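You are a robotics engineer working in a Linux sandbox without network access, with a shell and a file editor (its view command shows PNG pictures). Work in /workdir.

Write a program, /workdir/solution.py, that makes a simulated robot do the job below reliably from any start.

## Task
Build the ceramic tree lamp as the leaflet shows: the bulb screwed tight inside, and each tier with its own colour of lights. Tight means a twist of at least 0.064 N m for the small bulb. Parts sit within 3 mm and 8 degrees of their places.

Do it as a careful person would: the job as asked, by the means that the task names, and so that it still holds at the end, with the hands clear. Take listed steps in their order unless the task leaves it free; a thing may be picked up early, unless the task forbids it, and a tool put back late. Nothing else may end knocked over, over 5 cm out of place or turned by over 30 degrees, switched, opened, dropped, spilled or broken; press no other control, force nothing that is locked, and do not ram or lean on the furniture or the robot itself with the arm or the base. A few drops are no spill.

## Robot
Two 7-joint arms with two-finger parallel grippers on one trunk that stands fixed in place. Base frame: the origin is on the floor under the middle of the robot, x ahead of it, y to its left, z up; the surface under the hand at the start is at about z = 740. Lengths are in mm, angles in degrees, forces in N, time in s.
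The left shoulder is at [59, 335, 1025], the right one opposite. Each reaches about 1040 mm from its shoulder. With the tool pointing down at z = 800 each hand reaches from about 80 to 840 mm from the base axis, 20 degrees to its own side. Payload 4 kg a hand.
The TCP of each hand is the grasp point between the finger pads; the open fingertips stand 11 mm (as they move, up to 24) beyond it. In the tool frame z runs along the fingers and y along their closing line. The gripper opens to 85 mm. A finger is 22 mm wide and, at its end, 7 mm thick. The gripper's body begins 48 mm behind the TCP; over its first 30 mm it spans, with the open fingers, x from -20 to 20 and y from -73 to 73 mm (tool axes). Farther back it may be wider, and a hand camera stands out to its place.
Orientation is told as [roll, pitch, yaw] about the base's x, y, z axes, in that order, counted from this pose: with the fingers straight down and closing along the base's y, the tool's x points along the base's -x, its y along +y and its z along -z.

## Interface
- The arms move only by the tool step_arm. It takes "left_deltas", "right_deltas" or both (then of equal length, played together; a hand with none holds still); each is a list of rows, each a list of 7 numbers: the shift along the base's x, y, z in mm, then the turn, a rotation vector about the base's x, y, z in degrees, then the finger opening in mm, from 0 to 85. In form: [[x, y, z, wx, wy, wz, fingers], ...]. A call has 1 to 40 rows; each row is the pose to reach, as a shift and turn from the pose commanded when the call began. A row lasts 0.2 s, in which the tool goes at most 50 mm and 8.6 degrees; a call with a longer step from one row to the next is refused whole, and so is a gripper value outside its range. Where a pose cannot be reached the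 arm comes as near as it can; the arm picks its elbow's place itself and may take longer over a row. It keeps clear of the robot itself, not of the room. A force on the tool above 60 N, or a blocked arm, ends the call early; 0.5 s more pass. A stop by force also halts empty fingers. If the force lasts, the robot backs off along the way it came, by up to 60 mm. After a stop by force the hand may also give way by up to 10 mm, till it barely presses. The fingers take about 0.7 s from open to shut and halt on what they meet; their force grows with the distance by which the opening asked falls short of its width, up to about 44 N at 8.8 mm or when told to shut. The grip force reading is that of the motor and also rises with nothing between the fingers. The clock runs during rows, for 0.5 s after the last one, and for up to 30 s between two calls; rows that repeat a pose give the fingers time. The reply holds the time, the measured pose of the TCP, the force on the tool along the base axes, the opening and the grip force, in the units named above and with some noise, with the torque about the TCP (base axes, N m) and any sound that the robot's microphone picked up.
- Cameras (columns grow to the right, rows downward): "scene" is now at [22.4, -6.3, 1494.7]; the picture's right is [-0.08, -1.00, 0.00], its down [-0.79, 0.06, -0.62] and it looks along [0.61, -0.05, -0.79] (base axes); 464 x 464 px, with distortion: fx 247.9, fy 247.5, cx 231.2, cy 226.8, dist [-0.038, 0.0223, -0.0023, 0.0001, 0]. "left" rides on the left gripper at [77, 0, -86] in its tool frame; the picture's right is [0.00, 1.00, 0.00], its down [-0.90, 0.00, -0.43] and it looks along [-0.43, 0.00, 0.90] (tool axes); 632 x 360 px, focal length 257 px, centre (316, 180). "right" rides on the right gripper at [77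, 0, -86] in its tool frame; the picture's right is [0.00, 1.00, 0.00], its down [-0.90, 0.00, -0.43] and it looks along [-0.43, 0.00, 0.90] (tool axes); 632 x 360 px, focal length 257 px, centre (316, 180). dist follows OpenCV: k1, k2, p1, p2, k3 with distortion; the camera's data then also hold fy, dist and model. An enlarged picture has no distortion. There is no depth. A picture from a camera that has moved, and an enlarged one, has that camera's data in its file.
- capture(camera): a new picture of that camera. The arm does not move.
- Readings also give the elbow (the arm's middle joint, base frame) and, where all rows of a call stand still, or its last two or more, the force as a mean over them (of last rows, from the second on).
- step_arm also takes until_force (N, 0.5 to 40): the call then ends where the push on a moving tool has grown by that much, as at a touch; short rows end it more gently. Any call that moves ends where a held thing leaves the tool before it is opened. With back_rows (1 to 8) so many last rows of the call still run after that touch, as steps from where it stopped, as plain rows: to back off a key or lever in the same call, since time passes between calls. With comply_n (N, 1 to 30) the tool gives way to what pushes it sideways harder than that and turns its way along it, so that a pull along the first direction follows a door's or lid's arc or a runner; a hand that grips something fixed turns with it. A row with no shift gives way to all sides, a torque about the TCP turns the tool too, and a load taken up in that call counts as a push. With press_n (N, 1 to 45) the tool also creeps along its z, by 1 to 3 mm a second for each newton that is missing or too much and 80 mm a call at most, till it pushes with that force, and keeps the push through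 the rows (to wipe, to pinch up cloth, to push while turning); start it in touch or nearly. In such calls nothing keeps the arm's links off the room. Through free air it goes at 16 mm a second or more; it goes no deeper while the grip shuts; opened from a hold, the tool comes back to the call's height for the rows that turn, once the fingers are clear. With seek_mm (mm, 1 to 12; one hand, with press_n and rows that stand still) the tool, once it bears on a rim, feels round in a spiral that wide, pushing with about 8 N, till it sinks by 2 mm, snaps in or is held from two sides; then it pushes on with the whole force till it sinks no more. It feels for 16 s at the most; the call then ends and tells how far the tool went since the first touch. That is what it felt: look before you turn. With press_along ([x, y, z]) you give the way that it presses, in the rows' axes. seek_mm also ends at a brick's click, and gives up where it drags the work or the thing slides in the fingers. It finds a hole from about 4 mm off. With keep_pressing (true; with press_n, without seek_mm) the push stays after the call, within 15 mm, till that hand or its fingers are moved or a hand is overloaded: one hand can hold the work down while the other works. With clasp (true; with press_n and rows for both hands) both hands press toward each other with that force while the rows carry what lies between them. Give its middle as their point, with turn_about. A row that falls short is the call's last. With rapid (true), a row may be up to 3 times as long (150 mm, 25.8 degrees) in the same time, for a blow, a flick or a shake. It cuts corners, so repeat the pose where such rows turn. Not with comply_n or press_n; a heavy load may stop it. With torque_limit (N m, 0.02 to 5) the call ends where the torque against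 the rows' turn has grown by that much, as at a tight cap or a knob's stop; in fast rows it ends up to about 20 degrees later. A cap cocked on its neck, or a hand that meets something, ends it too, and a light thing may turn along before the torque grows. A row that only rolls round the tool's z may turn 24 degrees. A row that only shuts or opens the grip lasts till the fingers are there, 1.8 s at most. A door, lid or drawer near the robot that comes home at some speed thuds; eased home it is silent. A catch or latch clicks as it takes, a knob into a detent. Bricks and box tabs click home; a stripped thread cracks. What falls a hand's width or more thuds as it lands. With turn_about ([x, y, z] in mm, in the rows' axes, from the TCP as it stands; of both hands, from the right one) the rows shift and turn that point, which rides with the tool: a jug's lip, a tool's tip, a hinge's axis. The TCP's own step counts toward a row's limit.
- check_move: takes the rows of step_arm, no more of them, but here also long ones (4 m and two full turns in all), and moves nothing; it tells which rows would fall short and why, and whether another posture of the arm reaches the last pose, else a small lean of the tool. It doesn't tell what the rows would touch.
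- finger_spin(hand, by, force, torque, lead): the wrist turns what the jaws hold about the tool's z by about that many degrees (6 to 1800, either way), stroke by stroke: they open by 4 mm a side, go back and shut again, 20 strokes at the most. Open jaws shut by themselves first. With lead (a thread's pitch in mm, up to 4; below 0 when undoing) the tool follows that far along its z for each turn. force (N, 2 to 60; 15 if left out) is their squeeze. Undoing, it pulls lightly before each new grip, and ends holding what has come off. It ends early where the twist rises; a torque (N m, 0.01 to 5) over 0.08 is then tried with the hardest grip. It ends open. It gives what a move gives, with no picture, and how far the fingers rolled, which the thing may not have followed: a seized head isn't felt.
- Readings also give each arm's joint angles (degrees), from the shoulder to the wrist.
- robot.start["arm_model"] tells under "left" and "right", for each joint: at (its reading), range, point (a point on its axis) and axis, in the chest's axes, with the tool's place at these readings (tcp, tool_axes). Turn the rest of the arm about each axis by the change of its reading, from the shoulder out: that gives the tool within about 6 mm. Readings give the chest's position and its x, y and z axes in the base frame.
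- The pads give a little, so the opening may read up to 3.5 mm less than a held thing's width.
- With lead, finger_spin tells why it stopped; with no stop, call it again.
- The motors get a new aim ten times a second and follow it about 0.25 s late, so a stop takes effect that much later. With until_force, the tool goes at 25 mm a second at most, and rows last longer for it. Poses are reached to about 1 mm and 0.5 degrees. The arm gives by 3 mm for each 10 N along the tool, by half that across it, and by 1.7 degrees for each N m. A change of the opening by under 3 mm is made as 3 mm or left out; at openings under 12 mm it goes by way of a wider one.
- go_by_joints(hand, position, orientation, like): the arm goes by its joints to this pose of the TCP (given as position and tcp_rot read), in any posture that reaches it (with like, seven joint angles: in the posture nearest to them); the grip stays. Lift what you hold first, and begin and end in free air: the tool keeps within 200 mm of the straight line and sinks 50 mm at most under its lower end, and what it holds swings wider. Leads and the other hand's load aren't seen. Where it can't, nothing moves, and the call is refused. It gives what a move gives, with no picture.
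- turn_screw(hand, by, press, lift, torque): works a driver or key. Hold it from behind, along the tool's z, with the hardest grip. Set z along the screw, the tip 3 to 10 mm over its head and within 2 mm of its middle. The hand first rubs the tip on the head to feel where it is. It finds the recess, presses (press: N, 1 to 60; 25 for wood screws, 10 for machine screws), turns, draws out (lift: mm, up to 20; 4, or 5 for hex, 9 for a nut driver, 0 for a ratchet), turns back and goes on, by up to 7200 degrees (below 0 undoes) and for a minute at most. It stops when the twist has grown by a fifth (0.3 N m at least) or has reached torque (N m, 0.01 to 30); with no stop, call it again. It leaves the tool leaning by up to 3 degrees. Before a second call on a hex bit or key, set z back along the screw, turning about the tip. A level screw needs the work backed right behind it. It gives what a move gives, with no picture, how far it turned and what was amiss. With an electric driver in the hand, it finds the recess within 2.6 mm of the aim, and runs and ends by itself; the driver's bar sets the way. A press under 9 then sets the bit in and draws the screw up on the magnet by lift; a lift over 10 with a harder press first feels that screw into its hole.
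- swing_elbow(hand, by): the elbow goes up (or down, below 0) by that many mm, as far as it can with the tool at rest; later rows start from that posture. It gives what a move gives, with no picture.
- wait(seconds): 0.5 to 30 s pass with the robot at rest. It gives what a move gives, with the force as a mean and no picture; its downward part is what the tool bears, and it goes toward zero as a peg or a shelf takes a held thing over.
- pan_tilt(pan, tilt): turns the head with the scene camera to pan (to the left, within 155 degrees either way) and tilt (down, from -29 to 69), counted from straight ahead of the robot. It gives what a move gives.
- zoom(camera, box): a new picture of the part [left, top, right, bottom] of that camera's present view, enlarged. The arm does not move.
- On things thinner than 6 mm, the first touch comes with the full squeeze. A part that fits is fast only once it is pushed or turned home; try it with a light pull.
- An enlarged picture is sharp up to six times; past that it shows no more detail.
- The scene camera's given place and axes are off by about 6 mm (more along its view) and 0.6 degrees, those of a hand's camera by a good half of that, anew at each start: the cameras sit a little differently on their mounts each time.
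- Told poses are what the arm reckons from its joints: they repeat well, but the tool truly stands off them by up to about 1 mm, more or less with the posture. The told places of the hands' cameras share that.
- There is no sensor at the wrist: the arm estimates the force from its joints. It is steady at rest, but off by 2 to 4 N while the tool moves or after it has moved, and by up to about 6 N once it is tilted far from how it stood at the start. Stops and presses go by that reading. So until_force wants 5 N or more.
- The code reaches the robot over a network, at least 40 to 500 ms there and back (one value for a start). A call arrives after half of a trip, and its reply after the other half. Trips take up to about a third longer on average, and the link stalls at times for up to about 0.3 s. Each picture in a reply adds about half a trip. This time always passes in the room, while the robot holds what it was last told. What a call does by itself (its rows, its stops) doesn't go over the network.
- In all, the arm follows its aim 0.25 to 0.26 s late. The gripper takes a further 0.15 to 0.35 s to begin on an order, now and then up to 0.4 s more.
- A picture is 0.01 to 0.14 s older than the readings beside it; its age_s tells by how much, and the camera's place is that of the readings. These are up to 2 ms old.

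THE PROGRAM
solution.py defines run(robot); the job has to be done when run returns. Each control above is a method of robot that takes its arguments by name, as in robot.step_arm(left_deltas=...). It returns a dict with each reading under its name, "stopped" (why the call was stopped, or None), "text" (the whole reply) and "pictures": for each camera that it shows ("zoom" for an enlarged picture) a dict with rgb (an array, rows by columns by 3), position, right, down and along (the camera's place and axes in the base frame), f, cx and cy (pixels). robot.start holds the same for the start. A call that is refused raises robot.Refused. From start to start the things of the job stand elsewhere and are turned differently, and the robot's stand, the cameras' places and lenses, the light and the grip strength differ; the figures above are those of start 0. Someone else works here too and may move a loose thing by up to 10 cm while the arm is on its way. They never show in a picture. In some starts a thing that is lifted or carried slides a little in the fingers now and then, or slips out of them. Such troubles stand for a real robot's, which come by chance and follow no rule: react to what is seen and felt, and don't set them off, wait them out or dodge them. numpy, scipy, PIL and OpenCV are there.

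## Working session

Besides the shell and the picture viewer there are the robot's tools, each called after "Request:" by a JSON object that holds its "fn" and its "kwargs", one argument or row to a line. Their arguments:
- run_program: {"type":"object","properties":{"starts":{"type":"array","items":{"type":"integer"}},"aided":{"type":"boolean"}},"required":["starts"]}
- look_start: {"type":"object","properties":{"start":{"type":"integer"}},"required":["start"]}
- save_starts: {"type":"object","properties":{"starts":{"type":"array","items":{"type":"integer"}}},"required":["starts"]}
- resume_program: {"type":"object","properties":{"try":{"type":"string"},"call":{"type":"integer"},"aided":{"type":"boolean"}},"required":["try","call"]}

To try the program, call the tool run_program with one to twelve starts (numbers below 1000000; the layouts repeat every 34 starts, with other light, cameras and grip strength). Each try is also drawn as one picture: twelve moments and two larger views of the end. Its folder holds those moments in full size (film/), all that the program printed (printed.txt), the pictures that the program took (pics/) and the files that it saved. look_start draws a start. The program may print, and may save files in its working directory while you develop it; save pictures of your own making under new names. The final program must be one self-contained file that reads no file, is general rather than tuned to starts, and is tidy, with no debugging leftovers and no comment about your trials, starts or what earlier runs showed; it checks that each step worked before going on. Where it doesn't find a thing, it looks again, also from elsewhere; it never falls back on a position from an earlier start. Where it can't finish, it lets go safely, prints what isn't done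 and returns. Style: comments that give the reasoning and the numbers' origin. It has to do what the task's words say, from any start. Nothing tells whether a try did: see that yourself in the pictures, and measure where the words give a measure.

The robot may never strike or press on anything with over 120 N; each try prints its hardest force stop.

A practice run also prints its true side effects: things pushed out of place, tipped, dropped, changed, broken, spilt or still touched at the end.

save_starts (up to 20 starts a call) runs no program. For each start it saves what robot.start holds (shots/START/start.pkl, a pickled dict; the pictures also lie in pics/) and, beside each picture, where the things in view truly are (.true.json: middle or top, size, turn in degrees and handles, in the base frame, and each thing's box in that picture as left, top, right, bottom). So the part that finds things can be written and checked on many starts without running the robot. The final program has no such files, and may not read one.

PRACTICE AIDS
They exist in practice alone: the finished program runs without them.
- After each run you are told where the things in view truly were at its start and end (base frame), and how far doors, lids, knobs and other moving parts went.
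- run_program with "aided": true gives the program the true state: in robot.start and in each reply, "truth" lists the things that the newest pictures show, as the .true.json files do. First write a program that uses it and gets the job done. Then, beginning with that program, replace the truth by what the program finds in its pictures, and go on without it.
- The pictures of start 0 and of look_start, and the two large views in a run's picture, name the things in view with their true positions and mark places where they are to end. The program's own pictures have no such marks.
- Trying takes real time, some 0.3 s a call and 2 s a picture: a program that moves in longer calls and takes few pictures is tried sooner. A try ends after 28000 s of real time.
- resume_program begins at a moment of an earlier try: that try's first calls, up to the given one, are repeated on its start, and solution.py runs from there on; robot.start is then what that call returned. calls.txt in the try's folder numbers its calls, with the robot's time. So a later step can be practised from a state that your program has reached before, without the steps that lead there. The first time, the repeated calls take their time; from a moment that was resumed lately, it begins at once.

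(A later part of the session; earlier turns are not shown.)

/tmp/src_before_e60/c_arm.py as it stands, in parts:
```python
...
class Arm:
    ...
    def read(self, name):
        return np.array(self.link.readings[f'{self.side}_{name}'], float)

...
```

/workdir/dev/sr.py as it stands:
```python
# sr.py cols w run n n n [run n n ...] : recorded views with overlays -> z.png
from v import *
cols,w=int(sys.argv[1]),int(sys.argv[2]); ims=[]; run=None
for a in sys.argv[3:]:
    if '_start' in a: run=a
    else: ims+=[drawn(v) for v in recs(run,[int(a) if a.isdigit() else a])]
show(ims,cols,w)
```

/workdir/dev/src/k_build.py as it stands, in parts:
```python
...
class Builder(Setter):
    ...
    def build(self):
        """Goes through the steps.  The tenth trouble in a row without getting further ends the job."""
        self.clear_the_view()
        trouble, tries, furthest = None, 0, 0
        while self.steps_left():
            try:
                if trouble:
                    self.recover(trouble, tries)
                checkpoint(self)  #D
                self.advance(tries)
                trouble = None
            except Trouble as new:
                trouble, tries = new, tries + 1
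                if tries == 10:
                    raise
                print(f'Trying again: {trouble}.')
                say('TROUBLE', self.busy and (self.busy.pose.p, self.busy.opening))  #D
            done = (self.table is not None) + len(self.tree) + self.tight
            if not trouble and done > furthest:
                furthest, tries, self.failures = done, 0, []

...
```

Request:
{"fn": "run_program", "kwargs": {
  "starts": [386,387,388,389,390,391,392,393,394,395,396,397]
}}

```text
start 386: the program ran to its end; ended at 1383 s after 800 calls; force stops 0; side effects: lamp yellow on the floor; picture: runs/031_start386/film.png
truly, at the start (base frame, mm): lamp base middle [658.0, -97.0, 763.0], turned 137.0 degrees; large tree tier middle [860.0, 58.0, 770.0], turned 63.0 degrees; red twist light middle [798.0, -56.0, 758.0], turned -69.0 degrees; red twist light middle [449.0, 2.0, 758.0], turned 165.0 degrees; red twist light middle [815.0, -104.0, 758.0], turned -48.0 degrees; medium tree tier middle [580.0, -258.0, 769.0], turned -132.0 degrees; yellow twist light middle [585.0, 163.0, 758.0], turned -92.0 degrees; yellow twist light middle [495.0, 65.0, 758.0], turned -95.0 degrees; yellow twist light middle [533.0, 109.0, 758.0], turned 121.0 degrees; yellow twist light middle [561.0, 137.0, 758.0], turned -109.0 degrees; small tree tier middle [406.0, -206.0, 768.0], turned -139.0 degrees; blue twist light middle [369.0, -130.0, 758.0], turned -29.0 degrees; blue twist light middle [416.0, -28.0, 758.0], turned 63.0 degrees; blue twist light middle [668.0, 42.0, 758.0], turned -179.0 degrees; tree tip middle [734.0, 190.0, 761.0], turned 64.0 degrees; star middle [438.0, -95.0, 774.0], turned -135.0 degrees
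truly, at the end (base frame, mm): lamp base middle [657.0, -98.0, 763.0], turned 132.0 degrees; large tree tier middle [657.0, -98.0, 804.0], turned 42.0 degrees; red twist light middle [709.0, -51.0, 801.0], turned -35.0 degrees; red twist light middle [610.0, -46.0, 801.0], turned 136.0 degrees; red twist light middle [704.0, -150.0, 801.0], turned 10.0 degrees; red twist light middle [605.0, -145.0, 801.0], turned 30.0 degrees; medium tree tier middle [657.0, -98.0, 851.0], turned -136.0 degrees; yellow twist light middle [658.0, -46.0, 849.0], turned 134.0 degrees; yellow twist light middle [605.0, -97.0, 849.0], turned -97.0 degrees; yellow twist light middle [656.0, -150.0, 849.0], turned 166.0 degrees; yellow twist light middle [539.0, 114.0, 6.0], turned 117.0 degrees; small tree tier middle [406.0, -206.0, 768.0], turned -139.0 degrees; blue twist light middle [369.0, -130.0, 758.0], turned -29.0 degrees; blue twist light middle [351.0, -160.0, 758.0], turned 138.0 degrees; blue twist light middle [416.0, -28.0, 758.0], turned 63.0 degrees; blue twist light middle [668.0, 42.0, 758.0], turned -179.0 degrees

start 387: the program ran to its end; ended at 792 s after 371 calls; force stops 0; side effects: none; picture: runs/031_start387/film.png
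truly, at the start (base frame, mm): lamp base middle [654.0, -223.0, 763.0], turned -135.0 degrees; large tree tier middle [802.0, -106.0, 770.0], turned 157.0 degrees; red twist light middle [555.0, -9.0, 758.0], turned 102.0 degrees; red twist light middle [695.0, -349.0, 758.0], turned -164.0 degrees; red twist light middle [410.0, -161.0, 758.0], turned 29.0 degrees; red twist light middle [530.0, -45.0, 758.0], turned 134.0 degrees; medium tree tier middle [564.0, -342.0, 769.0], turned -44.0 degrees; yellow twist light middle [680.0, 52.0, 758.0], turned 25.0 degrees; yellow twist light middle [532.0, -460.0, 758.0], turned -35.0 degrees; yellow twist light middle [518.0, -76.0, 758.0], turned -53.0 degrees; yellow twist light middle [586.0, 6.0, 758.0], turned -136.0 degrees; small tree tier middle [400.0, -369.0, 768.0], turned -126.0 degrees; blue twist light middle [553.0, -91.0, 765.0], turned -135.0 degrees; blue twist light middle [339.0, -253.0, 758.0], turned 117.0 degrees; blue twist light middle [770.0, -261.0, 758.0], turned 131.0 degrees; blue twist light middle [362.0, -281.0, 758.0], turned -127.0 degrees
truly, at the end (base frame, mm): lamp base middle [653.0, -219.0, 763.0], turned -136.0 degrees; large tree tier middle [653.0, -219.0, 804.0], turned 134.0 degrees; red twist light middle [703.0, -170.0, 801.0], turned 103.0 degrees; red twist light middle [578.0, -208.0, 746.0], turned 151.0 degrees; red twist light middle [702.0, -269.0, 801.0], turned 0.0 degrees; red twist light middle [604.0, -168.0, 801.0], turned 135.0 degrees; medium tree tier middle [818.0, -98.0, 769.0], turned -120.0 degrees; yellow twist light middle [680.0, 52.0, 758.0], turned 25.0 degrees; yellow twist light middle [532.0, -460.0, 758.0], turned -35.0 degrees; yellow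 twist light middle [518.0, -76.0, 758.0], turned -53.0 degrees; yellow twist light middle [586.0, 6.0, 758.0], turned -136.0 degrees; small tree tier middle [400.0, -369.0, 768.0], turned -126.0 degrees; blue twist light middle [553.0, -91.0, 765.0], turned -135.0 degrees; blue twist light middle [339.0, -253.0, 758.0], turned 117.0 degrees; blue twist light middle [770.0, -261.0, 758.0], turned 131.0 degrees; blue twist light middle [362.0, -281.0, 758.0], turned -127.0 degrees

start 388: the program ran to its end; ended at 1051 s after 536 calls; force stops 0; side effects: none; picture: runs/031_start388/film.png
truly, at the start (base frame, mm): lamp base middle [667.0, -80.0, 763.0], turned -133.0 degrees; large tree tier middle [812.0, 34.0, 770.0], turned -132.0 degrees; red twist light middle [421.0, -3.0, 758.0], turned 26.0 degrees; red twist light middle [672.0, 216.0, 758.0], turned -176.0 degrees; red twist light middle [464.0, 37.0, 758.0], turned -62.0 degrees; red twist light middle [643.0, -222.0, 758.0], turned 60.0 degrees; medium tree tier middle [548.0, -180.0, 769.0], turned -129.0 degrees; yellow twist light middle [862.0, 141.0, 758.0], turned -65.0 degrees; yellow twist light middle [372.0, -128.0, 758.0], turned 39.0 degrees; yellow twist light middle [521.0, 88.0, 758.0], turned 26.0 degrees; yellow twist light middle [559.0, 127.0, 758.0], turned -91.0 degrees; small tree tier middle [403.0, -270.0, 768.0], turned 14.0 degrees; blue twist light middle [374.0, -66.0, 758.0], turned -119.0 degrees; blue twist light middle [348.0, -166.0, 758.0], turned 158.0 degrees; blue twist light middle [595.0, -302.0, 758.0], turned 33.0 degrees; blue twist light middle [492.0, -71.0, 765.0], turned -135.0 degrees
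truly, at the end (base frame, mm): lamp base middle [667.0, -82.0, 763.0], turned -137.0 degrees; large tree tier middle [667.0, -82.0, 804.0], turned -137.0 degrees; red twist light middle [576.0, -94.0, 746.0], turned 127.0 degrees; red twist light middle [619.0, -31.0, 801.0], turned 168.0 degrees; red twist light middle [617.0, -130.0, 801.0], turned -62.0 degrees; red twist light middle [715.0, -133.0, 801.0], turned 16.0 degrees; medium tree tier middle [519.0, -269.0, 769.0], turned -135.0 degrees; yellow twist light middle [862.0, 141.0, 758.0], turned -65.0 degrees; yellow twist light middle [372.0, -128.0, 758.0], turned 39.0 degrees; yellow twist light middle [521.0, 88.0, 758.0], turned 26.0 degrees; yellow twist light middle [559.0, 127.0, 758.0], turned -91.0 degrees; small tree tier middle [403.0, -270.0, 768.0], turned 14.0 degrees; blue twist light middle [374.0, -66.0, 758.0], turned -119.0 degrees; blue twist light middle [348.0, -166.0, 758.0], turned 158.0 degrees; blue twist light middle [595.0, -302.0, 758.0], turned 33.0 degrees; blue twist light middle [492.0, -71.0, 765.0], turned -135.0 degrees

start 389: the program ran to its end; ended at 1604 s after 730 calls; force stops 0; side effects: none; picture: runs/031_start389/film.png
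truly, at the start (base frame, mm): lamp base middle [707.0, -76.0, 763.0], turned 40.0 degrees; large tree tier middle [856.0, 44.0, 770.0], turned -139.0 degrees; red twist light middle [817.0, 160.0, 758.0], turned 141.0 degrees; red twist light middle [583.0, 151.0, 758.0], turned -93.0 degrees; red twist light middle [629.0, -143.0, 758.0], turned -24.0 degrees; medium tree tier middle [562.0, -241.0, 769.0], turned -39.0 degrees; yellow twist light middle [740.0, 288.0, 758.0], turned -169.0 degrees; yellow twist light middle [433.0, 9.0, 758.0], turned 124.0 degrees; yellow twist light middle [594.0, -43.0, 758.0], turned 50.0 degrees; yellow twist light middle [528.0, 80.0, 758.0], turned 65.0 degrees; small tree tier middle [425.0, -158.0, 768.0], turned -116.0 degrees; blue twist light middle [698.0, 245.0, 758.0], turned -177.0 degrees; blue twist light middle [739.0, 81.0, 758.0], turned 122.0 degrees; blue twist light middle [484.0, 71.0, 758.0], turned 18.0 degrees; blue twist light middle [532.0, -140.0, 758.0], turned -41.0 degrees; tree tip middle [779.0, 203.0, 761.0], turned -133.0 degrees
truly, at the end (base frame, mm): lamp base middle [709.0, -80.0, 763.0], turned 37.0 degrees; large tree tier middle [710.0, -80.0, 804.0], turned -143.0 degrees; red twist light middle [765.0, -37.0, 801.0], turned 125.0 degrees; red twist light middle [654.0, -122.0, 801.0], turned -55.0 degrees; red twist light middle [668.0, -24.0, 801.0], turned 28.0 degrees; red twist light middle [752.0, -135.0, 801.0], turned -98.0 degrees; medium tree tier middle [709.0, -80.0, 851.0], turned -53.0 degrees; yellow twist light middle [760.0, -87.0, 849.0], turned 147.0 degrees; yellow twist light middle [702.0, -131.0, 849.0], turned 152.0 degrees; yellow twist light middle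 [716.0, -28.0, 849.0], turned -173.0 degrees; yellow twist light middle [657.0, -72.0, 849.0], turned 96.0 degrees; small tree tier middle [709.0, -80.0, 896.0], turned -142.0 degrees; blue twist light middle [731.0, -108.0, 895.0], turned -145.0 degrees; blue twist light middle [681.0, -101.0, 895.0], turned -175.0 degrees; blue twist light middle [737.0, -57.0, 895.0], turned 108.0 degrees; blue twist light middle [687.0, -51.0, 895.0], turned 93.0 degrees

start 390: the program ran to its end; ended at 1560 s after 691 calls; force stops 0; side effects: none; picture: runs/031_start390/film.png
truly, at the start (base frame, mm): lamp base middle [658.0, -231.0, 763.0], turned 138.0 degrees; large tree tier middle [763.0, -69.0, 770.0], turned -134.0 degrees; red twist light middle [659.0, 124.0, 758.0], turned -172.0 degrees; red twist light middle [461.0, -234.0, 758.0], turned -54.0 degrees; red twist light middle [599.0, 90.0, 758.0], turned 28.0 degrees; medium tree tier middle [516.0, -337.0, 769.0], turned 95.0 degrees; yellow twist light middle [773.0, 69.0, 758.0], turned 147.0 degrees; yellow twist light middle [679.0, 151.0, 758.0], turned -173.0 degrees; yellow twist light middle [533.0, 16.0, 758.0], turned -166.0 degrees; yellow twist light middle [626.0, -97.0, 758.0], turned 117.0 degrees; small tree tier middle [345.0, -297.0, 768.0], turned -134.0 degrees; blue twist light middle [473.0, -25.0, 758.0], turned -112.0 degrees; blue twist light middle [419.0, -101.0, 758.0], turned -90.0 degrees; blue twist light middle [597.0, -126.0, 758.0], turned 111.0 degrees; blue twist light middle [556.0, -195.0, 758.0], turned -17.0 degrees; tree tip middle [705.0, 62.0, 761.0], turned -133.0 degrees
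truly, at the end (base frame, mm): lamp base middle [659.0, -231.0, 763.0], turned 122.0 degrees; large tree tier middle [659.0, -231.0, 804.0], turned -148.0 degrees; red twist light middle [600.0, -267.0, 801.0], turned -156.0 degrees; red twist light middle [622.0, -172.0, 801.0], turned -180.0 degrees; red twist light middle [719.0, -194.0, 801.0], turned -13.0 degrees; red twist light middle [696.0, -290.0, 801.0], turned 44.0 degrees; medium tree tier middle [660.0, -230.0, 851.0], turned 122.0 degrees; yellow twist light middle [671.0, -180.0, 849.0], turned 57.0 degrees; yellow twist light middle [648.0, -281.0, 849.0], turned -169.0 degrees; yellow twist light middle [710.0, -242.0, 849.0], turned -136.0 degrees; yellow twist light middle [609.0, -218.0, 849.0], turned 56.0 degrees; small tree tier middle [569.0, -328.0, 765.0], turned -52.0 degrees; blue twist light middle [473.0, -25.0, 758.0], turned -112.0 degrees; blue twist light middle [419.0, -101.0, 758.0], turned -90.0 degrees; blue twist light middle [597.0, -126.0, 758.0], turned 111.0 degrees; blue twist light middle [556.0, -195.0, 758.0], turned -17.0 degrees

start 391: the program ran to its end; ended at 1446 s after 741 calls; force stops 0; side effects: lamp red on the floor; picture: runs/031_start391/film.png
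truly, at the start (base frame, mm): lamp base middle [647.0, -63.0, 763.0], turned -137.0 degrees; large tree tier middle [829.0, 12.0, 770.0], turned -135.0 degrees; red twist light middle [475.0, 38.0, 758.0], turned 104.0 degrees; red twist light middle [689.0, 206.0, 758.0], turned 32.0 degrees; red twist light middle [529.0, 111.0, 758.0], turned -137.0 degrees; red twist light middle [583.0, 20.0, 765.0], turned -135.0 degrees; medium tree tier middle [566.0, -244.0, 769.0], turned 75.0 degrees; yellow twist light middle [748.0, -138.0, 758.0], turned -45.0 degrees; yellow twist light middle [762.0, -79.0, 758.0], turned -116.0 degrees; yellow twist light middle [510.0, -358.0, 758.0], turned 80.0 degrees; yellow twist light middle [492.0, -155.0, 758.0], turned -154.0 degrees; small tree tier middle [375.0, -204.0, 768.0], turned -126.0 degrees; blue twist light middle [374.0, -51.0, 758.0], turned 19.0 degrees; blue twist light middle [364.0, -95.0, 758.0], turned 57.0 degrees; blue twist light middle [695.0, 249.0, 758.0], turned 169.0 degrees; blue twist light middle [594.0, 147.0, 758.0], turned -132.0 degrees
truly, at the end (base frame, mm): lamp base middle [646.0, -65.0, 763.0], turned -147.0 degrees; large tree tier middle [646.0, -66.0, 804.0], turned 124.0 degrees; red twist light middle [588.0, -105.0, 801.0], turned 150.0 degrees; red twist light middle [608.0, -8.0, 801.0], turned 17.0 degrees; red twist light middle [412.0, 244.0, 6.0], turned -34.0 degrees; red twist light middle [686.0, -124.0, 801.0], turned -135.0 degrees; medium tree tier middle [566.0, -244.0, 769.0], turned 75.0 degrees; yellow twist light middle [748.0, -138.0, 758.0], turned -45.0 degrees; yellow twist light middle [762.0, -79.0, 758.0], turned -116.0 degrees; yellow twist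 light middle [510.0, -358.0, 758.0], turned 80.0 degrees; yellow twist light middle [492.0, -155.0, 758.0], turned -154.0 degrees; small tree tier middle [375.0, -204.0, 768.0], turned -126.0 degrees; blue twist light middle [374.0, -51.0, 758.0], turned 19.0 degrees; blue twist light middle [364.0, -95.0, 758.0], turned 57.0 degrees; blue twist light middle [695.0, 249.0, 758.0], turned 169.0 degrees; blue twist light middle [594.0, 147.0, 758.0], turned -132.0 degrees

start 392: the program ran to its end; ended at 1014 s after 569 calls; force stops 0; side effects: none; picture: runs/031_start392/film.png
truly, at the start (base frame, mm): lamp base middle [623.0, -217.0, 763.0], turned 134.0 degrees; large tree tier middle [794.0, -77.0, 770.0], turned -124.0 degrees; red twist light middle [645.0, 71.0, 758.0], turned 167.0 degrees; red twist light middle [551.0, -148.0, 758.0], turned -41.0 degrees; red twist light middle [334.0, -202.0, 758.0], turned 152.0 degrees; red twist light middle [739.0, 103.0, 758.0], turned 6.0 degrees; medium tree tier middle [503.0, -384.0, 769.0], turned 27.0 degrees; yellow twist light middle [697.0, -281.0, 758.0], turned 45.0 degrees; yellow twist light middle [374.0, -281.0, 758.0], turned -155.0 degrees; yellow twist light middle [462.0, -263.0, 758.0], turned 77.0 degrees; yellow twist light middle [693.0, 156.0, 758.0], turned -17.0 degrees; small tree tier middle [321.0, -330.0, 768.0], turned -133.0 degrees; blue twist light middle [552.0, 35.0, 758.0], turned 167.0 degrees; blue twist light middle [536.0, -266.0, 758.0], turned -159.0 degrees; blue twist light middle [446.0, -66.0, 758.0], turned -14.0 degrees; blue twist light middle [492.0, -5.0, 758.0], turned -5.0 degrees
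truly, at the end (base frame, mm): lamp base middle [621.0, -216.0, 763.0], turned 132.0 degrees; large tree tier middle [621.0, -217.0, 804.0], turned -139.0 degrees; red twist light middle [568.0, -262.0, 801.0], turned -177.0 degrees; red twist light middle [667.0, -270.0, 801.0], turned -49.0 degrees; red twist light middle [674.0, -171.0, 801.0], turned 167.0 degrees; red twist light middle [575.0, -164.0, 801.0], turned -10.0 degrees; medium tree tier middle [621.0, -216.0, 851.0], turned 41.0 degrees; yellow twist light middle [732.0, -265.0, 746.0], turned 132.0 degrees; yellow twist light middle [625.0, -165.0, 849.0], turned -78.0 degrees; yellow twist light middle [673.0, -220.0, 849.0], turned -70.0 degrees; yellow twist light middle [569.0, -213.0, 849.0], turned -108.0 degrees; small tree tier middle [321.0, -330.0, 768.0], turned -133.0 degrees; blue twist light middle [552.0, 35.0, 758.0], turned 167.0 degrees; blue twist light middle [536.0, -266.0, 758.0], turned -159.0 degrees; blue twist light middle [446.0, -66.0, 758.0], turned -14.0 degrees; blue twist light middle [492.0, -5.0, 758.0], turned -5.0 degrees

start 393: the program ran to its end; ended at 1124 s after 659 calls; force stops 0; side effects: none; picture: runs/031_start393/film.png
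truly, at the start (base frame, mm): lamp base middle [671.0, -239.0, 763.0], turned 136.0 degrees; large tree tier middle [805.0, -45.0, 770.0], turned -135.0 degrees; red twist light middle [553.0, -208.0, 758.0], turned -92.0 degrees; red twist light middle [616.0, 115.0, 758.0], turned -104.0 degrees; red twist light middle [515.0, -197.0, 758.0], turned -157.0 degrees; red twist light middle [607.0, -147.0, 758.0], turned -62.0 degrees; medium tree tier middle [559.0, -343.0, 769.0], turned -55.0 degrees; yellow twist light middle [568.0, 67.0, 758.0], turned 54.0 degrees; yellow twist light middle [740.0, -137.0, 758.0], turned -57.0 degrees; yellow twist light middle [416.0, -79.0, 758.0], turned 101.0 degrees; yellow twist light middle [660.0, 127.0, 758.0], turned -46.0 degrees; small tree tier middle [415.0, -296.0, 768.0], turned -130.0 degrees; blue twist light middle [700.0, 149.0, 758.0], turned -45.0 degrees; blue twist light middle [557.0, -149.0, 758.0], turned -134.0 degrees; blue twist light middle [322.0, -255.0, 758.0], turned 109.0 degrees; blue twist light middle [457.0, -52.0, 758.0], turned -82.0 degrees
truly, at the end (base frame, mm): lamp base middle [670.0, -240.0, 763.0], turned 132.0 degrees; large tree tier middle [670.0, -240.0, 804.0], turned -48.0 degrees; red twist light middle [619.0, -288.0, 801.0], turned -93.0 degrees; red twist light middle [717.0, -292.0, 801.0], turned -136.0 degrees; red twist light middle [722.0, -193.0, 801.0], turned -140.0 degrees; red twist light middle [623.0, -189.0, 801.0], turned -68.0 degrees; medium tree tier middle [670.0, -241.0, 851.0], turned -47.0 degrees; yellow twist light middle [668.0, -293.0, 849.0], turned 57.0 degrees; yellow twist light middle [617.0, -239.0, 849.0], turned -85.0 degrees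; yellow twist light middle [721.0, -243.0, 849.0], turned 72.0 degrees; yellow twist light middle [672.0, -189.0, 849.0], turned 164.0 degrees; small tree tier middle [670.0, -241.0, 896.0], turned -137.0 degrees; blue twist light middle [696.0, -216.0, 895.0], turned -29.0 degrees; blue twist light middle [744.0, -187.0, 746.0], turned 68.0 degrees; blue twist light middle [644.0, -266.0, 895.0], turned -39.0 degrees; blue twist light middle [646.0, -215.0, 895.0], turned -97.0 degrees

start 394: the program ran to its end; ended at 961 s after 601 calls; force stops 0; side effects: none; picture: runs/031_start394/film.png
truly, at the start (base frame, mm): lamp base middle [683.0, -131.0, 763.0], turned -45.0 degrees; large tree tier middle [811.0, 25.0, 770.0], turned 66.0 degrees; red twist light middle [567.0, -164.0, 758.0], turned -121.0 degrees; red twist light middle [370.0, -180.0, 758.0], turned 164.0 degrees; red twist light middle [308.0, -129.0, 758.0], turned -33.0 degrees; red twist light middle [691.0, 207.0, 758.0], turned 150.0 degrees; medium tree tier middle [474.0, -278.0, 769.0], turned -2.0 degrees; yellow twist light middle [562.0, -115.0, 758.0], turned -35.0 degrees; yellow twist light middle [705.0, 96.0, 758.0], turned -69.0 degrees; yellow twist light middle [576.0, -71.0, 758.0], turned 48.0 degrees; yellow twist light middle [528.0, -138.0, 758.0], turned 86.0 degrees; small tree tier middle [287.0, -229.0, 768.0], turned 88.0 degrees; blue twist light middle [342.0, -82.0, 758.0], turned 79.0 degrees; blue twist light middle [457.0, -46.0, 765.0], turned -135.0 degrees; blue twist light middle [493.0, 60.0, 758.0], turned -156.0 degrees; blue twist light middle [534.0, 84.0, 758.0], turned -120.0 degrees
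truly, at the end (base frame, mm): lamp base middle [683.0, -132.0, 763.0], turned -46.0 degrees; large tree tier middle [683.0, -131.0, 804.0], turned 45.0 degrees; red twist light middle [633.0, -180.0, 801.0], turned -120.0 degrees; red twist light middle [634.0, -81.0, 801.0], turned 105.0 degrees; red twist light middle [732.0, -181.0, 801.0], turned 58.0 degrees; red twist light middle [733.0, -82.0, 801.0], turned 2.0 degrees; medium tree tier middle [684.0, -131.0, 851.0], turned -45.0 degrees; yellow twist light middle [632.0, -131.0, 849.0], turned -62.0 degrees; yellow twist light middle [736.0, -131.0, 849.0], turned -102.0 degrees; yellow twist light middle [684.0, -79.0, 849.0], turned 118.0 degrees; yellow twist light middle [683.0, -183.0, 849.0], turned 146.0 degrees; small tree tier middle [533.0, -160.0, 765.0], turned 71.0 degrees; blue twist light middle [342.0, -82.0, 758.0], turned 79.0 degrees; blue twist light middle [457.0, -46.0, 765.0], turned -135.0 degrees; blue twist light middle [493.0, 60.0, 758.0], turned -156.0 degrees; blue twist light middle [534.0, 84.0, 758.0], turned -120.0 degrees

start 395: the program ran to its end; ended at 849 s after 408 calls; force stops 0; side effects: none; picture: runs/031_start395/film.png
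truly, at the start (base frame, mm): lamp base middle [655.0, -213.0, 763.0], turned -133.0 degrees; large tree tier middle [826.0, -120.0, 770.0], turned -125.0 degrees; red twist light middle [767.0, 79.0, 758.0], turned 94.0 degrees; red twist light middle [424.0, -316.0, 758.0], turned 4.0 degrees; red twist light middle [627.0, 57.0, 758.0], turned 15.0 degrees; red twist light middle [388.0, -367.0, 758.0], turned -99.0 degrees; medium tree tier middle [541.0, -414.0, 769.0], turned 27.0 degrees; yellow twist light middle [409.0, -177.0, 758.0], turned 48.0 degrees; yellow twist light middle [457.0, -105.0, 758.0], turned 131.0 degrees; yellow twist light middle [387.0, -198.0, 758.0], turned 139.0 degrees; yellow twist light middle [733.0, -333.0, 758.0], turned 54.0 degrees; small tree tier middle [307.0, -302.0, 768.0], turned 173.0 degrees; blue twist light middle [531.0, -37.0, 758.0], turned -54.0 degrees; blue twist light middle [390.0, -418.0, 758.0], turned 147.0 degrees; blue twist light middle [509.0, -277.0, 758.0], turned -55.0 degrees; blue twist light middle [773.0, -239.0, 758.0], turned -93.0 degrees
truly, at the end (base frame, mm): lamp base middle [654.0, -214.0, 763.0], turned -136.0 degrees; large tree tier middle [654.0, -214.0, 804.0], turned -136.0 degrees; red twist light middle [604.0, -262.0, 801.0], turned 134.0 degrees; red twist light middle [605.0, -164.0, 801.0], turned -24.0 degrees; red twist light middle [704.0, -165.0, 801.0], turned 44.0 degrees; red twist light middle [702.0, -264.0, 801.0], turned -134.0 degrees; medium tree tier middle [515.0, -266.0, 772.0], turned 176.0 degrees; yellow twist light middle [409.0, -177.0, 758.0], turned 48.0 degrees; yellow twist light middle [457.0, -105.0, 758.0], turned 131.0 degrees;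 yellow twist light middle [387.0, -198.0, 758.0], turned 139.0 degrees; yellow twist light middle [733.0, -333.0, 758.0], turned 54.0 degrees; small tree tier middle [307.0, -302.0, 768.0], turned 173.0 degrees; blue twist light middle [531.0, -37.0, 758.0], turned -54.0 degrees; blue twist light middle [390.0, -418.0, 758.0], turned 147.0 degrees; blue twist light middle [518.0, -307.0, 746.0], turned 104.0 degrees; blue twist light middle [773.0, -239.0, 758.0], turned -93.0 degrees

start 396: the program ran to its end; ended at 1080 s after 543 calls; force stops 0; side effects: none; picture: runs/031_start396/film.png
truly, at the start (base frame, mm): lamp base middle [470.0, 255.0, 763.0], turned -90.0 degrees; large tree tier middle [504.0, 455.0, 770.0], turned 38.0 degrees; red twist light middle [403.0, 149.0, 758.0], turned -10.0 degrees; red twist light middle [349.0, 190.0, 765.0], turned -90.0 degrees; red twist light middle [541.0, 143.0, 758.0], turned 68.0 degrees; red twist light middle [249.0, 14.0, 758.0], turned -166.0 degrees; medium tree tier middle [497.0, -4.0, 769.0], turned -14.0 degrees; yellow twist light middle [306.0, 319.0, 765.0], turned -90.0 degrees; yellow twist light middle [608.0, 252.0, 758.0], turned -62.0 degrees; yellow twist light middle [258.0, 65.0, 758.0], turned 105.0 degrees; yellow twist light middle [267.0, 344.0, 758.0], turned 146.0 degrees; small tree tier middle [341.0, -29.0, 768.0], turned -47.0 degrees; blue twist light middle [585.0, 135.0, 758.0], turned 35.0 degrees; blue twist light middle [555.0, 296.0, 758.0], turned -56.0 degrees; blue twist light middle [267.0, 304.0, 758.0], turned -16.0 degrees; blue twist light middle [472.0, 166.0, 758.0], turned -61.0 degrees
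truly, at the end (base frame, mm): lamp base middle [473.0, 262.0, 763.0], turned -123.0 degrees; large tree tier middle [473.0, 262.0, 804.0], turned 56.0 degrees; red twist light middle [415.0, 301.0, 801.0], turned -40.0 degrees; red twist light middle [512.0, 320.0, 801.0], turned -29.0 degrees; red twist light middle [531.0, 223.0, 801.0], turned 66.0 degrees; red twist light middle [399.0, 260.0, 746.0], turned -36.0 degrees; medium tree tier middle [497.0, -4.0, 769.0], turned -14.0 degrees; yellow twist light middle [306.0, 319.0, 765.0], turned -90.0 degrees; yellow twist light middle [608.0, 252.0, 758.0], turned -62.0 degrees; yellow twist light middle [258.0, 65.0, 758.0], turned 105.0 degrees; yellow twist light middle [267.0, 344.0, 758.0], turned 146.0 degrees; small tree tier middle [341.0, -29.0, 768.0], turned -47.0 degrees; blue twist light middle [585.0, 135.0, 758.0], turned 35.0 degrees; blue twist light middle [555.0, 296.0, 758.0], turned -56.0 degrees; blue twist light middle [267.0, 304.0, 758.0], turned -16.0 degrees; blue twist light middle [472.0, 166.0, 758.0], turned -61.0 degrees

start 397: the program ran to its end; ended at 547 s after 274 calls; force stops 0; side effects: none; picture: runs/031_start397/film.png
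truly, at the start (base frame, mm): lamp base middle [614.0, -175.0, 763.0], turned -138.0 degrees; large tree tier middle [766.0, -93.0, 770.0], turned -136.0 degrees; red twist light middle [372.0, -126.0, 758.0], turned -138.0 degrees; red twist light middle [595.0, -371.0, 758.0], turned -28.0 degrees; red twist light middle [515.0, 14.0, 758.0], turned -152.0 degrees; red twist light middle [460.0, -33.0, 758.0], turned 21.0 degrees; medium tree tier middle [504.0, -293.0, 769.0], turned -127.0 degrees; yellow twist light middle [691.0, 51.0, 758.0], turned -87.0 degrees; yellow twist light middle [382.0, -283.0, 758.0], turned -56.0 degrees; yellow twist light middle [699.0, -249.0, 758.0], turned 72.0 degrees; yellow twist light middle [793.0, 31.0, 758.0], turned -41.0 degrees; small tree tier middle [406.0, -381.0, 768.0], turned 47.0 degrees; blue twist light middle [595.0, 94.0, 758.0], turned 7.0 degrees; blue twist light middle [651.0, -340.0, 758.0], turned -179.0 degrees; blue twist light middle [410.0, -82.0, 758.0], turned -49.0 degrees; tree tip middle [740.0, 77.0, 761.0], turned -133.0 degrees
truly, at the end (base frame, mm): lamp base middle [614.0, -175.0, 763.0], turned -140.0 degrees; large tree tier middle [664.0, -159.0, 816.0], turned -130.0 degrees; red twist light middle [372.0, -126.0, 758.0], turned -138.0 degrees; red twist light middle [515.0, 14.0, 758.0], turned -152.0 degrees; red twist light middle [460.0, -33.0, 758.0], turned 21.0 degrees; medium tree tier middle [504.0, -293.0, 769.0], turned -127.0 degrees; yellow twist light middle [691.0, 51.0, 758.0], turned -87.0 degrees; yellow twist light middle [382.0, -283.0, 758.0], turned -56.0 degrees; yellow twist light middle [487.0, -147.0, 765.0], turned 77.0 degrees; yellow twist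 light middle [793.0, 31.0, 758.0], turned -41.0 degrees; small tree tier middle [406.0, -381.0, 768.0], turned 47.0 degrees; blue twist light middle [595.0, 94.0, 758.0], turned 7.0 degrees; blue twist light middle [266.0, -287.0, 758.0], turned -63.0 degrees; blue twist light middle [651.0, -340.0, 758.0], turned -179.0 degrees; blue twist light middle [410.0, -82.0, 758.0], turned -49.0 degrees; tree tip middle [740.0, 77.0, 761.0], turned -133.0 degrees
```

```bash
cd /workdir; for s in 386 387 388 389 390 391 392 393 394 395 396 397; do echo "=== $s"; grep -h -e "DROP [^p]" -e "space.*(" -e "Trying" -e Given -e built -e "make room" -e stopover -e "put .* light.* 747" runs/031_start$s/log.txt | cut -c1-130 | uniq -c | sed 's/^ *//;s/Trying again/T/' | head -22; done
```

```text
=== 386
1   122 stopover; direct None
1   215 DROP bulb 0 [657.6 -97.4 806.8]
1 T: the bulb has slipped out.
1   648 DROP yellow light 6 [655.5 -41.9 855.8]
1 T: the yellow light has slipped out.
1 T: the yellow light is not in its place.
9 T: no yellow light is in sight.
1 Given up: no yellow light is in sight.  Not on the lamp: yellow light, small tier, blue light, blue light, blue light, blue light,
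=== 387
1    84 stopover; direct None
1   425 DROP red light 20 [613.8 -185.5 853.9]
1 T: the red light has slipped out.
1 T: the red light is not in its place.
1   558 make room medium tier [818.0 -98.3 740.0] 187.31
1 T: the medium tier is not where it was.
1   582 make room medium tier [818.0 -98.3 740.0] 187.31
1 T: the medium tier is not where it was.
1   608 make room medium tier [818.0 -98.3 740.0] 187.31
1 T: the medium tier is not where it was.
1   632 make room medium tier [818.0 -98.3 740.0] 187.31
6 T: no hand can bring the red light to its place.
1 Given up: no hand can bring the red light to its place.  Not on the lamp: red light, medium tier, yellow light, yellow light, yell
=== 388
1   114 stopover; direct None
1 T: the grip on the bulb has to be chosen anew.
1   203 DROP bulb 10 [660.8 -90.5 804.5]
1 T: the bulb does not go home.
1 T: the bulb is not where it was.
1   332 stopover; direct 13.17
1   652 DROP red light 60 [560.8 -23.2 807.3]
1 T: the red light has slipped out.
1 T: the red light is not in its place.
1   777 make room medium tier [529.7 -209.3 740.0] 50.24
1   814 make room medium tier [517.7 -269.3 740.0] 109.65
9 T: no hand can bring the red light to its place.
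1 Given up: no hand can bring the red light to its place.  Not on the lamp: red light, medium tier, yellow light, yellow light, yell
=== 389
1   430 DROP large tier 999 [855.5 44.7 769.8]
1 T: the large tier has slipped out.
1   447   #14 space [855.8 44.3 826.5] ([856.5 45.7 739.7] 0.24)
1   903 stopover; direct None
1   932 put yellow light [558.0 55.1 747.0] [0.0 0.1 -0.0]
1  1077 DROP blue light 6 [674.5 -93.7 918.0]
1 T: the blue light has slipped out.
1 T: the blue light is not in its place.
1  1318 put blue light [588.3 85.5 747.0] [255.0 66.1 -0.1]
1  1452 DROP tip 10 [710.6 -64.9 937.9]
1 T: the tip has slipped out.
1 T: the tip does not sit in its place.
1 T: the grip on the tip has to be chosen anew.
1 T: the fingers did not close on the tip.
5 T: no hand can bring the tip to its place.
1 Given up: no hand can bring the tip to its place.  Not on the lamp: tip, star.
=== 390
1    98 stopover; direct None
1   258 DROP bulb 10 [647.4 -225.6 836.4]
1 T: the bulb has slipped out.
1 T: the bulb is not in its socket.
1   303 stopover; direct None
1   710 DROP red light 6 [616.7 -172.7 808.7]
1 T: the red light has slipped out.
1 T: the red light is not in its place.
1   880 stopover; direct None
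1   999 put red light [515.9 -116.5 747.0] [300.1 66.0 -0.1]
1  1305 DROP small tier 30 [630.1 -237.1 891.0]
1 T: the small tier has slipped out.
1  1337   #112 space [659.2 -231.0 893.5] ([656.3 -257.0 917.1] 68.04)
8 T: the small tier is not where it was.
1 Given up: the small tier is not where it was.  Not on the lamp: small tier, blue light, blue light, blue light, blue light, tip, s
=== 391
1   123 stopover; direct None
1 T: the bulb has slipped out.
1   188 stopover; direct None
1   519 DROP red light 999 [530.4 109.1 770.3]
1 T: the red light has slipped out.
9 T: no red light is in sight.
1 Given up: no red light is in sight.  Not on the lamp: red light, medium tier, yellow light, yellow light, yellow light, yellow lig
=== 392
1    80 stopover; direct 14.67
1   612 DROP yellow light 6 [666.3 -220.9 901.6]
1 T: the yellow light has slipped out.
1 T: the yellow light is not in its place.
2 T: something has been moved near the yellow light.
1 T: the yellow light is not where it was.
1   760 stopover; direct None
1   832 put yellow light [547.8 -86.4 747.0] [300.2 66.3 0.0]
9 T: no hand can bring the yellow light to its place.
1 Given up: no hand can bring the yellow light to its place.  Not on the lamp: yellow light, small tier, blue light, blue light, blu
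=== 393
1    76 stopover; direct 15.70
1   423 DROP large tier 45 [695.2 -202.3 853.8]
1 T: the large tier has slipped out.
1   440   #20 space [669.3 -240.4 853.0] ([639.9 -225.3 795.0] 48.25)
1   797 DROP blue light 20 [678.0 -255.2 949.9]
1 T: the blue light has slipped out.
1 T: the blue light is not in its place.
1   890 stopover; direct 7.60
1   912 put blue light [492.8 -80.9 747.0] [345.0 -0.1 0.1]
9 T: no hand can bring the blue light to its place.
1 Given up: no hand can bring the blue light to its place.  Not on the lamp: blue light, tip, star.
=== 394
1   111 DROP bulb 10 [686.0 -114.8 899.8]
1 T: the bulb has slipped out.
1   466 stopover; direct 7.02
1   525 put red light [577.6 14.7 747.0] [344.9 -0.0 -0.2]
1   698 stopover; direct 10.28
1   722 put yellow light [548.1 -15.9 747.0] [344.9 0.2 -0.0]
1   793 DROP small tier 45 [637.6 -142.6 889.8]
1 T: the small tier has slipped out.
1   814   #96 space [662.9 -137.5 892.7] ([652.9 -109.1 783.3] 32.02)
8 T: the small tier is not where it was.
1 Given up: the small tier is not where it was.  Not on the lamp: small tier, blue light, blue light, blue light, blue light, tip, s
=== 395
1    88 stopover; direct 14.28
1   605 DROP medium tier 45 [631.4 -254.3 854.8]
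1 T: the medium tier has slipped out.
1   641   #54 space [652.9 -214.2 854.5] ([693.7 -216.8 769.9] 28.63)
8 T: the medium tier is not where it was.
1 Given up: the medium tier is not where it was.  Not on the lamp: medium tier, yellow light, yellow light, yellow light, yellow lig
=== 396
1    83 stopover; direct 17.97
2 T: the bulb does not go home.
1   734 DROP red light 60 [384.8 250.5 807.7]
1 T: the red light has slipped out.
1 T: the red light is not in its place.
9 T: no hand can bring the red light to its place.
1 Given up: no hand can bring the red light to its place.  Not on the lamp: red light, medium tier, yellow light, yellow light, yell
=== 397
1    83 stopover; direct None
1   180 DROP bulb 0 [613.5 -174.3 806.1]
1 T: the bulb has slipped out.
1   410 DROP large tier 30 [639.8 -161.7 841.7]
1 T: the large tier has slipped out.
1   431   #18 space [615.0 -175.7 842.4] ([641.9 -168.5 800.5] 53.01)
1   442 make room yellow light [487.7 -147.1 747.0] 97.22
1   468 put yellow light [487.7 -147.1 747.0] [120.0 16.1 -0.1]
8 T: no hand can bring the large tier to its place.
1 Given up: no hand can bring the large tier to its place.  Not on the lamp: large tier, red light, red light, red light, red light,
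```

```bash
cd /workdir; python3 - <<'EOF'
import glob,re
n=0
for f in sorted(glob.glob('runs/0*_start*/log.txt')):
    L=open(f).read().split('\n')
    n+=1
    for i,l in enumerate(L):
        if ('slipped' in l or 'left the tool' in l) and 'Given' not in l and not any('DROP' in x and 'plan' not in x for x in L[max(0,i-4):i]) and not ('left the tool' in L[i-1] or 'left the tool' in L[i-2]):
            print(f.split('/')[1]); 
            for x in L[max(0,i-3):i+4]: print('     ',x[:150])
print(n)
EOF
```

```text
025_start219
       1172   #113 wide
       1172   #114 close (0.89 False) [0.1 0.0 0.0] 0.00
       1182   #115 gripped 0.67 [-1.0 0.5 0.0] [0.0 0.0 0.0] 12.70
       1184    STOP step_arm stopped in row 4 (right hand): the held thing left the tool; the commanded pose is now the measured one
      Trying again: the right arm stopped: stopped in row 4 (right hand): the held thing left the tool; the commanded pose is now the measured one.
       1184 TROUBLE ([681.4 244.6 801.9] 0.00)
      Trying again: the blue light has slipped out.
025_start230
       2648   unscrew right_position: [630.9, -133.7, 846.2] | right_tcp_rot: [0.5, 0.1, -48.5] | right_ft_force: [-0.5, 0.9, -1.0] | right_mean force: [-0.
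      Trying again: the bulb does not run true in its thread.
       2651 TROUBLE ([630.7 -133.7 866.3] 0.00)
      Trying again: the bulb has slipped out.
       2652 TROUBLE ([630.7 -133.7 866.0] 0.00)
       2659   #263 over 17
       2659 == step bulb after call 1708
027_start353
        697   #82 close (0.82 True) [0.4 -0.3 0.0] 0.08
        704   #83 gripped 3 [0.1 -0.1 -0.0] [0.0 -0.0 -0.6] 20.10
        706 put small tier [661.8 -246.6 868.0] [-51.5 -0.1]
        710    STOP step_arm stopped in row 14 (right hand): the held thing left the tool; the commanded pose is now the measured one
      Trying again: the right arm stopped: stopped in row 14 (right hand): the held thing left the tool; the commanded pose is now the measured one.
        710 TROUBLE ([661.6 -246.7 964.2] 0.00)
      Trying again: the small tier has slipped out.
029_start341
        459   #42 wide
        459   #43 close (0.85 True) [0.6 -0.1 0.0] -0.02
        466   #44 gripped 2 [-0.0 0.1 -0.0] [0.0 0.1 0.1] 31.90
        468    STOP step_arm stopped in row 4 (right hand): the held thing left the tool; the commanded pose is now the measured one
      Trying again: the right arm stopped: stopped in row 4 (right hand): the held thing left the tool; the commanded pose is now the measured one.
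        468 TROUBLE ([556.3 -350.4 842.0] 19.20)
      Trying again: the medium tier has slipped out.
029_start343
       1001   #94 gripped 0.55 [-0.4 -1.4 0.0] [0.0 0.0 0.0] 12.40
       1003 put blue light [683.0 -151.5 878.3] [29.8 4.3 0.1]
       1007    HEARD heard: thud
       1007    STOP step_arm stopped in row 12 (right hand): the held thing left the tool; the commanded pose is now the measured one
      Trying again: the right arm stopped: stopped in row 12 (right hand): the held thing left the tool; the commanded pose is now the measured one.
       1007 TROUBLE ([681.9 -152.1 946.6] 0.00)
      Trying again: the blue light has slipped out.
029_start351
        411   #13 wide
        411   #14 close (0.92 True) [0.6 -0.1 0.0] 0.05
        419   #15 gripped 4 [-0.0 -0.3 0.0] [0.0 0.1 0.0] 40.00
        422    STOP step_arm stopped in row 4 (left hand): the held thing left the tool; the commanded pose is now the measured one
      Trying again: the left arm stopped: stopped in row 4 (left hand): the held thing left the tool; the commanded pose is now the measured one.
        422 TROUBLE ([523.3 442.7 842.8] 0.00)
      Trying again: the large tier has slipped out.
029_start367
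        363   #14 close (0.92 True) [-0.5 -0.8 0.0] 0.02
        370   #15 gripped 4 [0.1 0.1 -0.0] [0.0 0.0 0.1] 40.00
        372 put large tier [517.8 256.8 774.0] [357.0 0.1 0.1]
        375    STOP step_arm stopped in row 11 (left hand): the held thing left the tool; the commanded pose is now the measured one
      Trying again: the left arm stopped: stopped in row 11 (left hand): the held thing left the tool; the commanded pose is now the measured one.
        375 TROUBLE ([516.6 256.9 923.9] 16.80)
      Trying again: the large tier has slipped out.
030_start375
        310   #11 close (0.91 True) [0.5 -0.8 0.0] -0.11
        317   #12 gripped 4 [0.0 -0.1 0.0] [-0.1 0.1 -0.2] 39.90
        319 put large tier [727.6 -219.8 774.0] [92.0 32.2 0.3]
        320    STOP step_arm stopped in row 5 (right hand): the held thing left the tool; the commanded pose is now the measured one
      Trying again: the large tier has slipped out.
        322 TROUBLE ([857.4 -86.7 928.1] 0.00)
        328   #13 space [864.1 -80.9 854.7] None
030_start383
        470   #26 wide
        470   #27 close (0.80 False) [-0.4 -1.8 0.0] 0.00
        473 right_position: [670.3, -79.0, 838.6] | right_tcp_rot: [0.6, 0.6, -134.8] | right_ft_force: [0.6, -1.2, 6.5] | right_wrist_torque: [0.03, -0.37,
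        474    STOP step_arm stopped in row 2 (right hand): the held thing left the tool; the commanded pose is now the measured one
      Trying again: the right arm stopped: stopped in row 2 (right hand): the held thing left the tool; the commanded pose is now the measured one.
        475 TROUBLE ([667.9 -78.2 842.7] 56.00)
        481   #28 over 17
031_start391
        167   #3 wide
        167   #4 close (0.83 True) [-3.3 -1.3 0.0] 3.71
        176   #5 gripped 0.68 [-0.3 1.0 0.0] [0.0 0.0 0.0] 21.90
        178    STOP step_arm stopped in row 4 (left hand): the held thing left the tool; the commanded pose is now the measured one
      Trying again: the bulb has slipped out.
        179 TROUBLE ([793.8 203.6 801.3] 0.00)
        188   #6 over 18
102
```

```bash
cd /workdir; grep -n -A14 " 558 make" runs/031_start387/log.txt | cut -c1-150; echo; grep -B22 -A8 -m2 "does not go home" runs/031_start396/log.txt | cut -c1-130 | grep -v "feel \[[^0]" | head -50; echo; grep -A24 "DROP yellow" runs/031_start392/log.txt | cut -c1-150; echo; grep -A26 "DROP tip" runs/031_start389/log.txt | cut -c1-150
```

```text
99:  558 make room medium tier [818.0 -98.3 740.0] 187.31
100-  558 take medium tier right 2.14 [316.1 16.0 -0.0] [561.6 -339.0 811.2] 31 16.00
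101-  576   #47 wide
102-  576   #48 unseen (0.88 False)
103-Trying again: the medium tier is not where it was.
104-  576 TROUBLE ([552.3 -329.7 854.4] 46.80)
105-  582   #49 over 13
106-  582 == step red after call 258
107-  582 make room medium tier [818.0 -98.3 740.0] 187.31
108-  582 take medium tier right 3.52 [46.1 16.0 -0.0] [561.3 -345.9 813.1] 31 16.00
109-  602   #50 wide
110-  602   #51 unseen (0.88 False)
111-Trying again: the medium tier is not where it was.
112-  602 TROUBLE ([552.2 -354.9 855.8] 46.80)
113-  608   #52 over 13

  160   #8 close (0.83 True) [-5.5 0.1 0.0] -0.45
  168   #9 gripped 0.68 [-0.0 -0.7 0.0] [0.0 0.0 0.0] 21.70
  170 put bulb [471.5 254.8 777.0] [254.8 -66.3 0.2]
  177   #10 hover 0.61 [-0.0 0.3 -0.5] [0.0 0.0 0.0] 21.70
  177   #11 mouth [0.2 6.6 0.0]
  182   feel [0.0 0.0 0.0] stopped in row 8 (left hand):  10.32 [1.2 -1.7 2.8] 21.70
  194   feel [0.9 1.5 0.0] stopped in row 7 (left hand):  10.22 [1.4 -1.8 2.8] 21.70
  206   feel [0.8 -1.5 0.0] stopped in row 8 (left hand):  10.02 [1.4 -2.2 1.6] 21.70
Trying again: the bulb does not go home.
  246 TROUBLE ([470.7 242.2 833.5] 21.70)
  247 == step bulb after call 132
  247 put bulb [471.5 254.8 777.0] [254.8 -66.3 0.2]
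  251   #12 hover 0.65 [0.0 0.0 -0.1] [0.0 0.0 0.0] 21.70
  251   #13 mouth [0.0 5.8 0.0]
  256   feel [0.0 0.0 0.0] stopped in row 8 (left hand):  10.00 [3.1 -1.5 1.9] 21.70
  268   feel [0.9 1.5 0.0] stopped in row 6 (left hand):  9.80 [1.2 -1.7 3.0] 21.70
  279   feel [0.8 -1.5 0.0] stopped in row 8 (left hand):  9.10 [1.4 -4.2 2.0] 21.70
Trying again: the bulb does not go home.
  321 TROUBLE ([469.7 240.4 834.2] 21.70)
  322 put bulb [491.0 81.4 750.9] [285.2 23.7 0.2]
  330   #14 hover 0.66 [0.0 -0.3 0.6] [0.0 0.0 0.0] 21.70
  337   feel [0.0 0.0 0.0] stopped in row 19 (left hand): 0.35 [-2.0 0.4 -0.8] 21.70
  347   #15 over 18
  347 == step bulb after call 209
  347 take bulb left 8.26 [285.0 24.0 -0.0] [479.7 123.3 769.6] 21.60 16.00
  368   #16 wide

  612 DROP yellow light 6 [666.3 -220.9 901.6]
  613    HEARD heard: thud
Trying again: the yellow light has slipped out.
  616 TROUBLE ([671.5 -220.0 941.1] 0.00)
  622   #55 placed 0.00 0.34 [1.4 -0.2 0.0] [-0.0 0.0 0.0]
  626   #56 placed 0.00 0.13 [1.7 -2.6 0.0] [-13.8 0.3 0.0]
Trying again: the yellow light is not in its place.
  626 TROUBLE ([520.7 -221.2 904.9] 0.00)
  632   #57 over 11
  632 == step yellow after call 312
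  632 take yellow light right 2.11 [15.1 -4.0 -0.0] [376.4 -281.8 780.1] 12.40 16.00
  645   #58 wide
  645   #59 close (0.94 False) [-0.4 0.0 0.0] 0.00
  650   #60 gripped 0.65 [-0.6 0.5 0.0] [0.0 0.0 0.0] 12.90
  652 put yellow light [624.0 -165.0 831.3] [90.0 -4.3 -0.0]
  657   #61 hover 0.78 [0.2 0.1 -0.9] [-0.0 -0.5 0.0] 12.90
  657   #62 mouth [0.0 -0.3 0.0]
  665   #63 deep None [-0.5 -0.5 0.5] [-1.2 1.0 1.4]
  669   #64 placed 0.95 0.64 [-0.4 0.0 0.0] [-0.4 -0.2 0.0]
  669 == step yellow after call 335
  669 take yellow light right 3.22 [345.1 0.0 -0.0] [698.4 -279.3 781.7] 12.40 16.00
  677   #65 wide
Trying again: something has been moved near the yellow light.
  677 TROUBLE ([698.4 -279.4 826.3] 28.30)
  684   #66 over 10

 1452 DROP tip 10 [710.6 -64.9 937.9]
 1454    HEARD heard: thud
Trying again: the tip has slipped out.
 1458 TROUBLE ([701.3 -73.3 993.3] 0.00)
 1466   #136 seated 0 [0.0 0.0 0.0] 0.00 None None
Trying again: the tip does not sit in its place.
 1466 TROUBLE ([631.1 -64.1 1011.2] 0.00)
 1473   #137 over 2
 1473 == step tip after call 650
 1473 take tip left 4.86 [285.6 32.0 -0.0] [674.0 22.0 792.8] 18.00 16.00
 1488   #138 wide
 1488   #139 close (0.83 False) [-13.2 -12.4 0.0] 0.00
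Trying again: the grip on the tip has to be chosen anew.
 1488 TROUBLE ([667.9 44.8 831.5] 34.00)
 1488 == step tip after call 655
 1488 take tip left 8.55 [285.6 48.0 -0.0] [659.3 14.8 790.8] 18.00 16.00
 1502   #140 wide
 1502   #141 close (0.71 False) [2.9 3.0 0.0] 0.00
 1509 left_position: [662.9, 19.1, 797.4] | left_tcp_rot: [-0.3, 48.5, 105.5] | left_ft_force: [-3.5, 2.4, 12.1] | left_mean force: [-2.45, 2.52, 8.89
Trying again: the fingers did not close on the tip.
 1514 TROUBLE ([653.7 49.5 821.7] 34.00)
 1524 straighten left [-2.3 23.6 55.8 96.6 -13.2 89.2 20.6] [-40.4 17.8 1.3 95.1 0.1 87.1 0.8]
 1524   #142 over 2
 1524 == step tip after call 678
Trying again: no hand can bring the tip to its place.
 1524 TROUBLE None
 1524   #143 over 2
```

```bash
cd /workdir/dev; grep -e " base " -e calibration ../runs/031_start396/log.txt | head -4; python3 sr.py 3 632 031_start387 48 51 031_start396 1 11 13 031_start392 65 031_start389 136 139 141
```

```text
   24 == step base after call 9
calibration left [ 2.9 -2.5 -1.6  0.  -0.5  0.2  2.6 -1.6 -1.1 -0.4] [327.3 254.6 756.9] 63 0.2608176493507653
   70 == step base after call 42
   83   #2 base [471.5 254.8 740.0] -90.12
```

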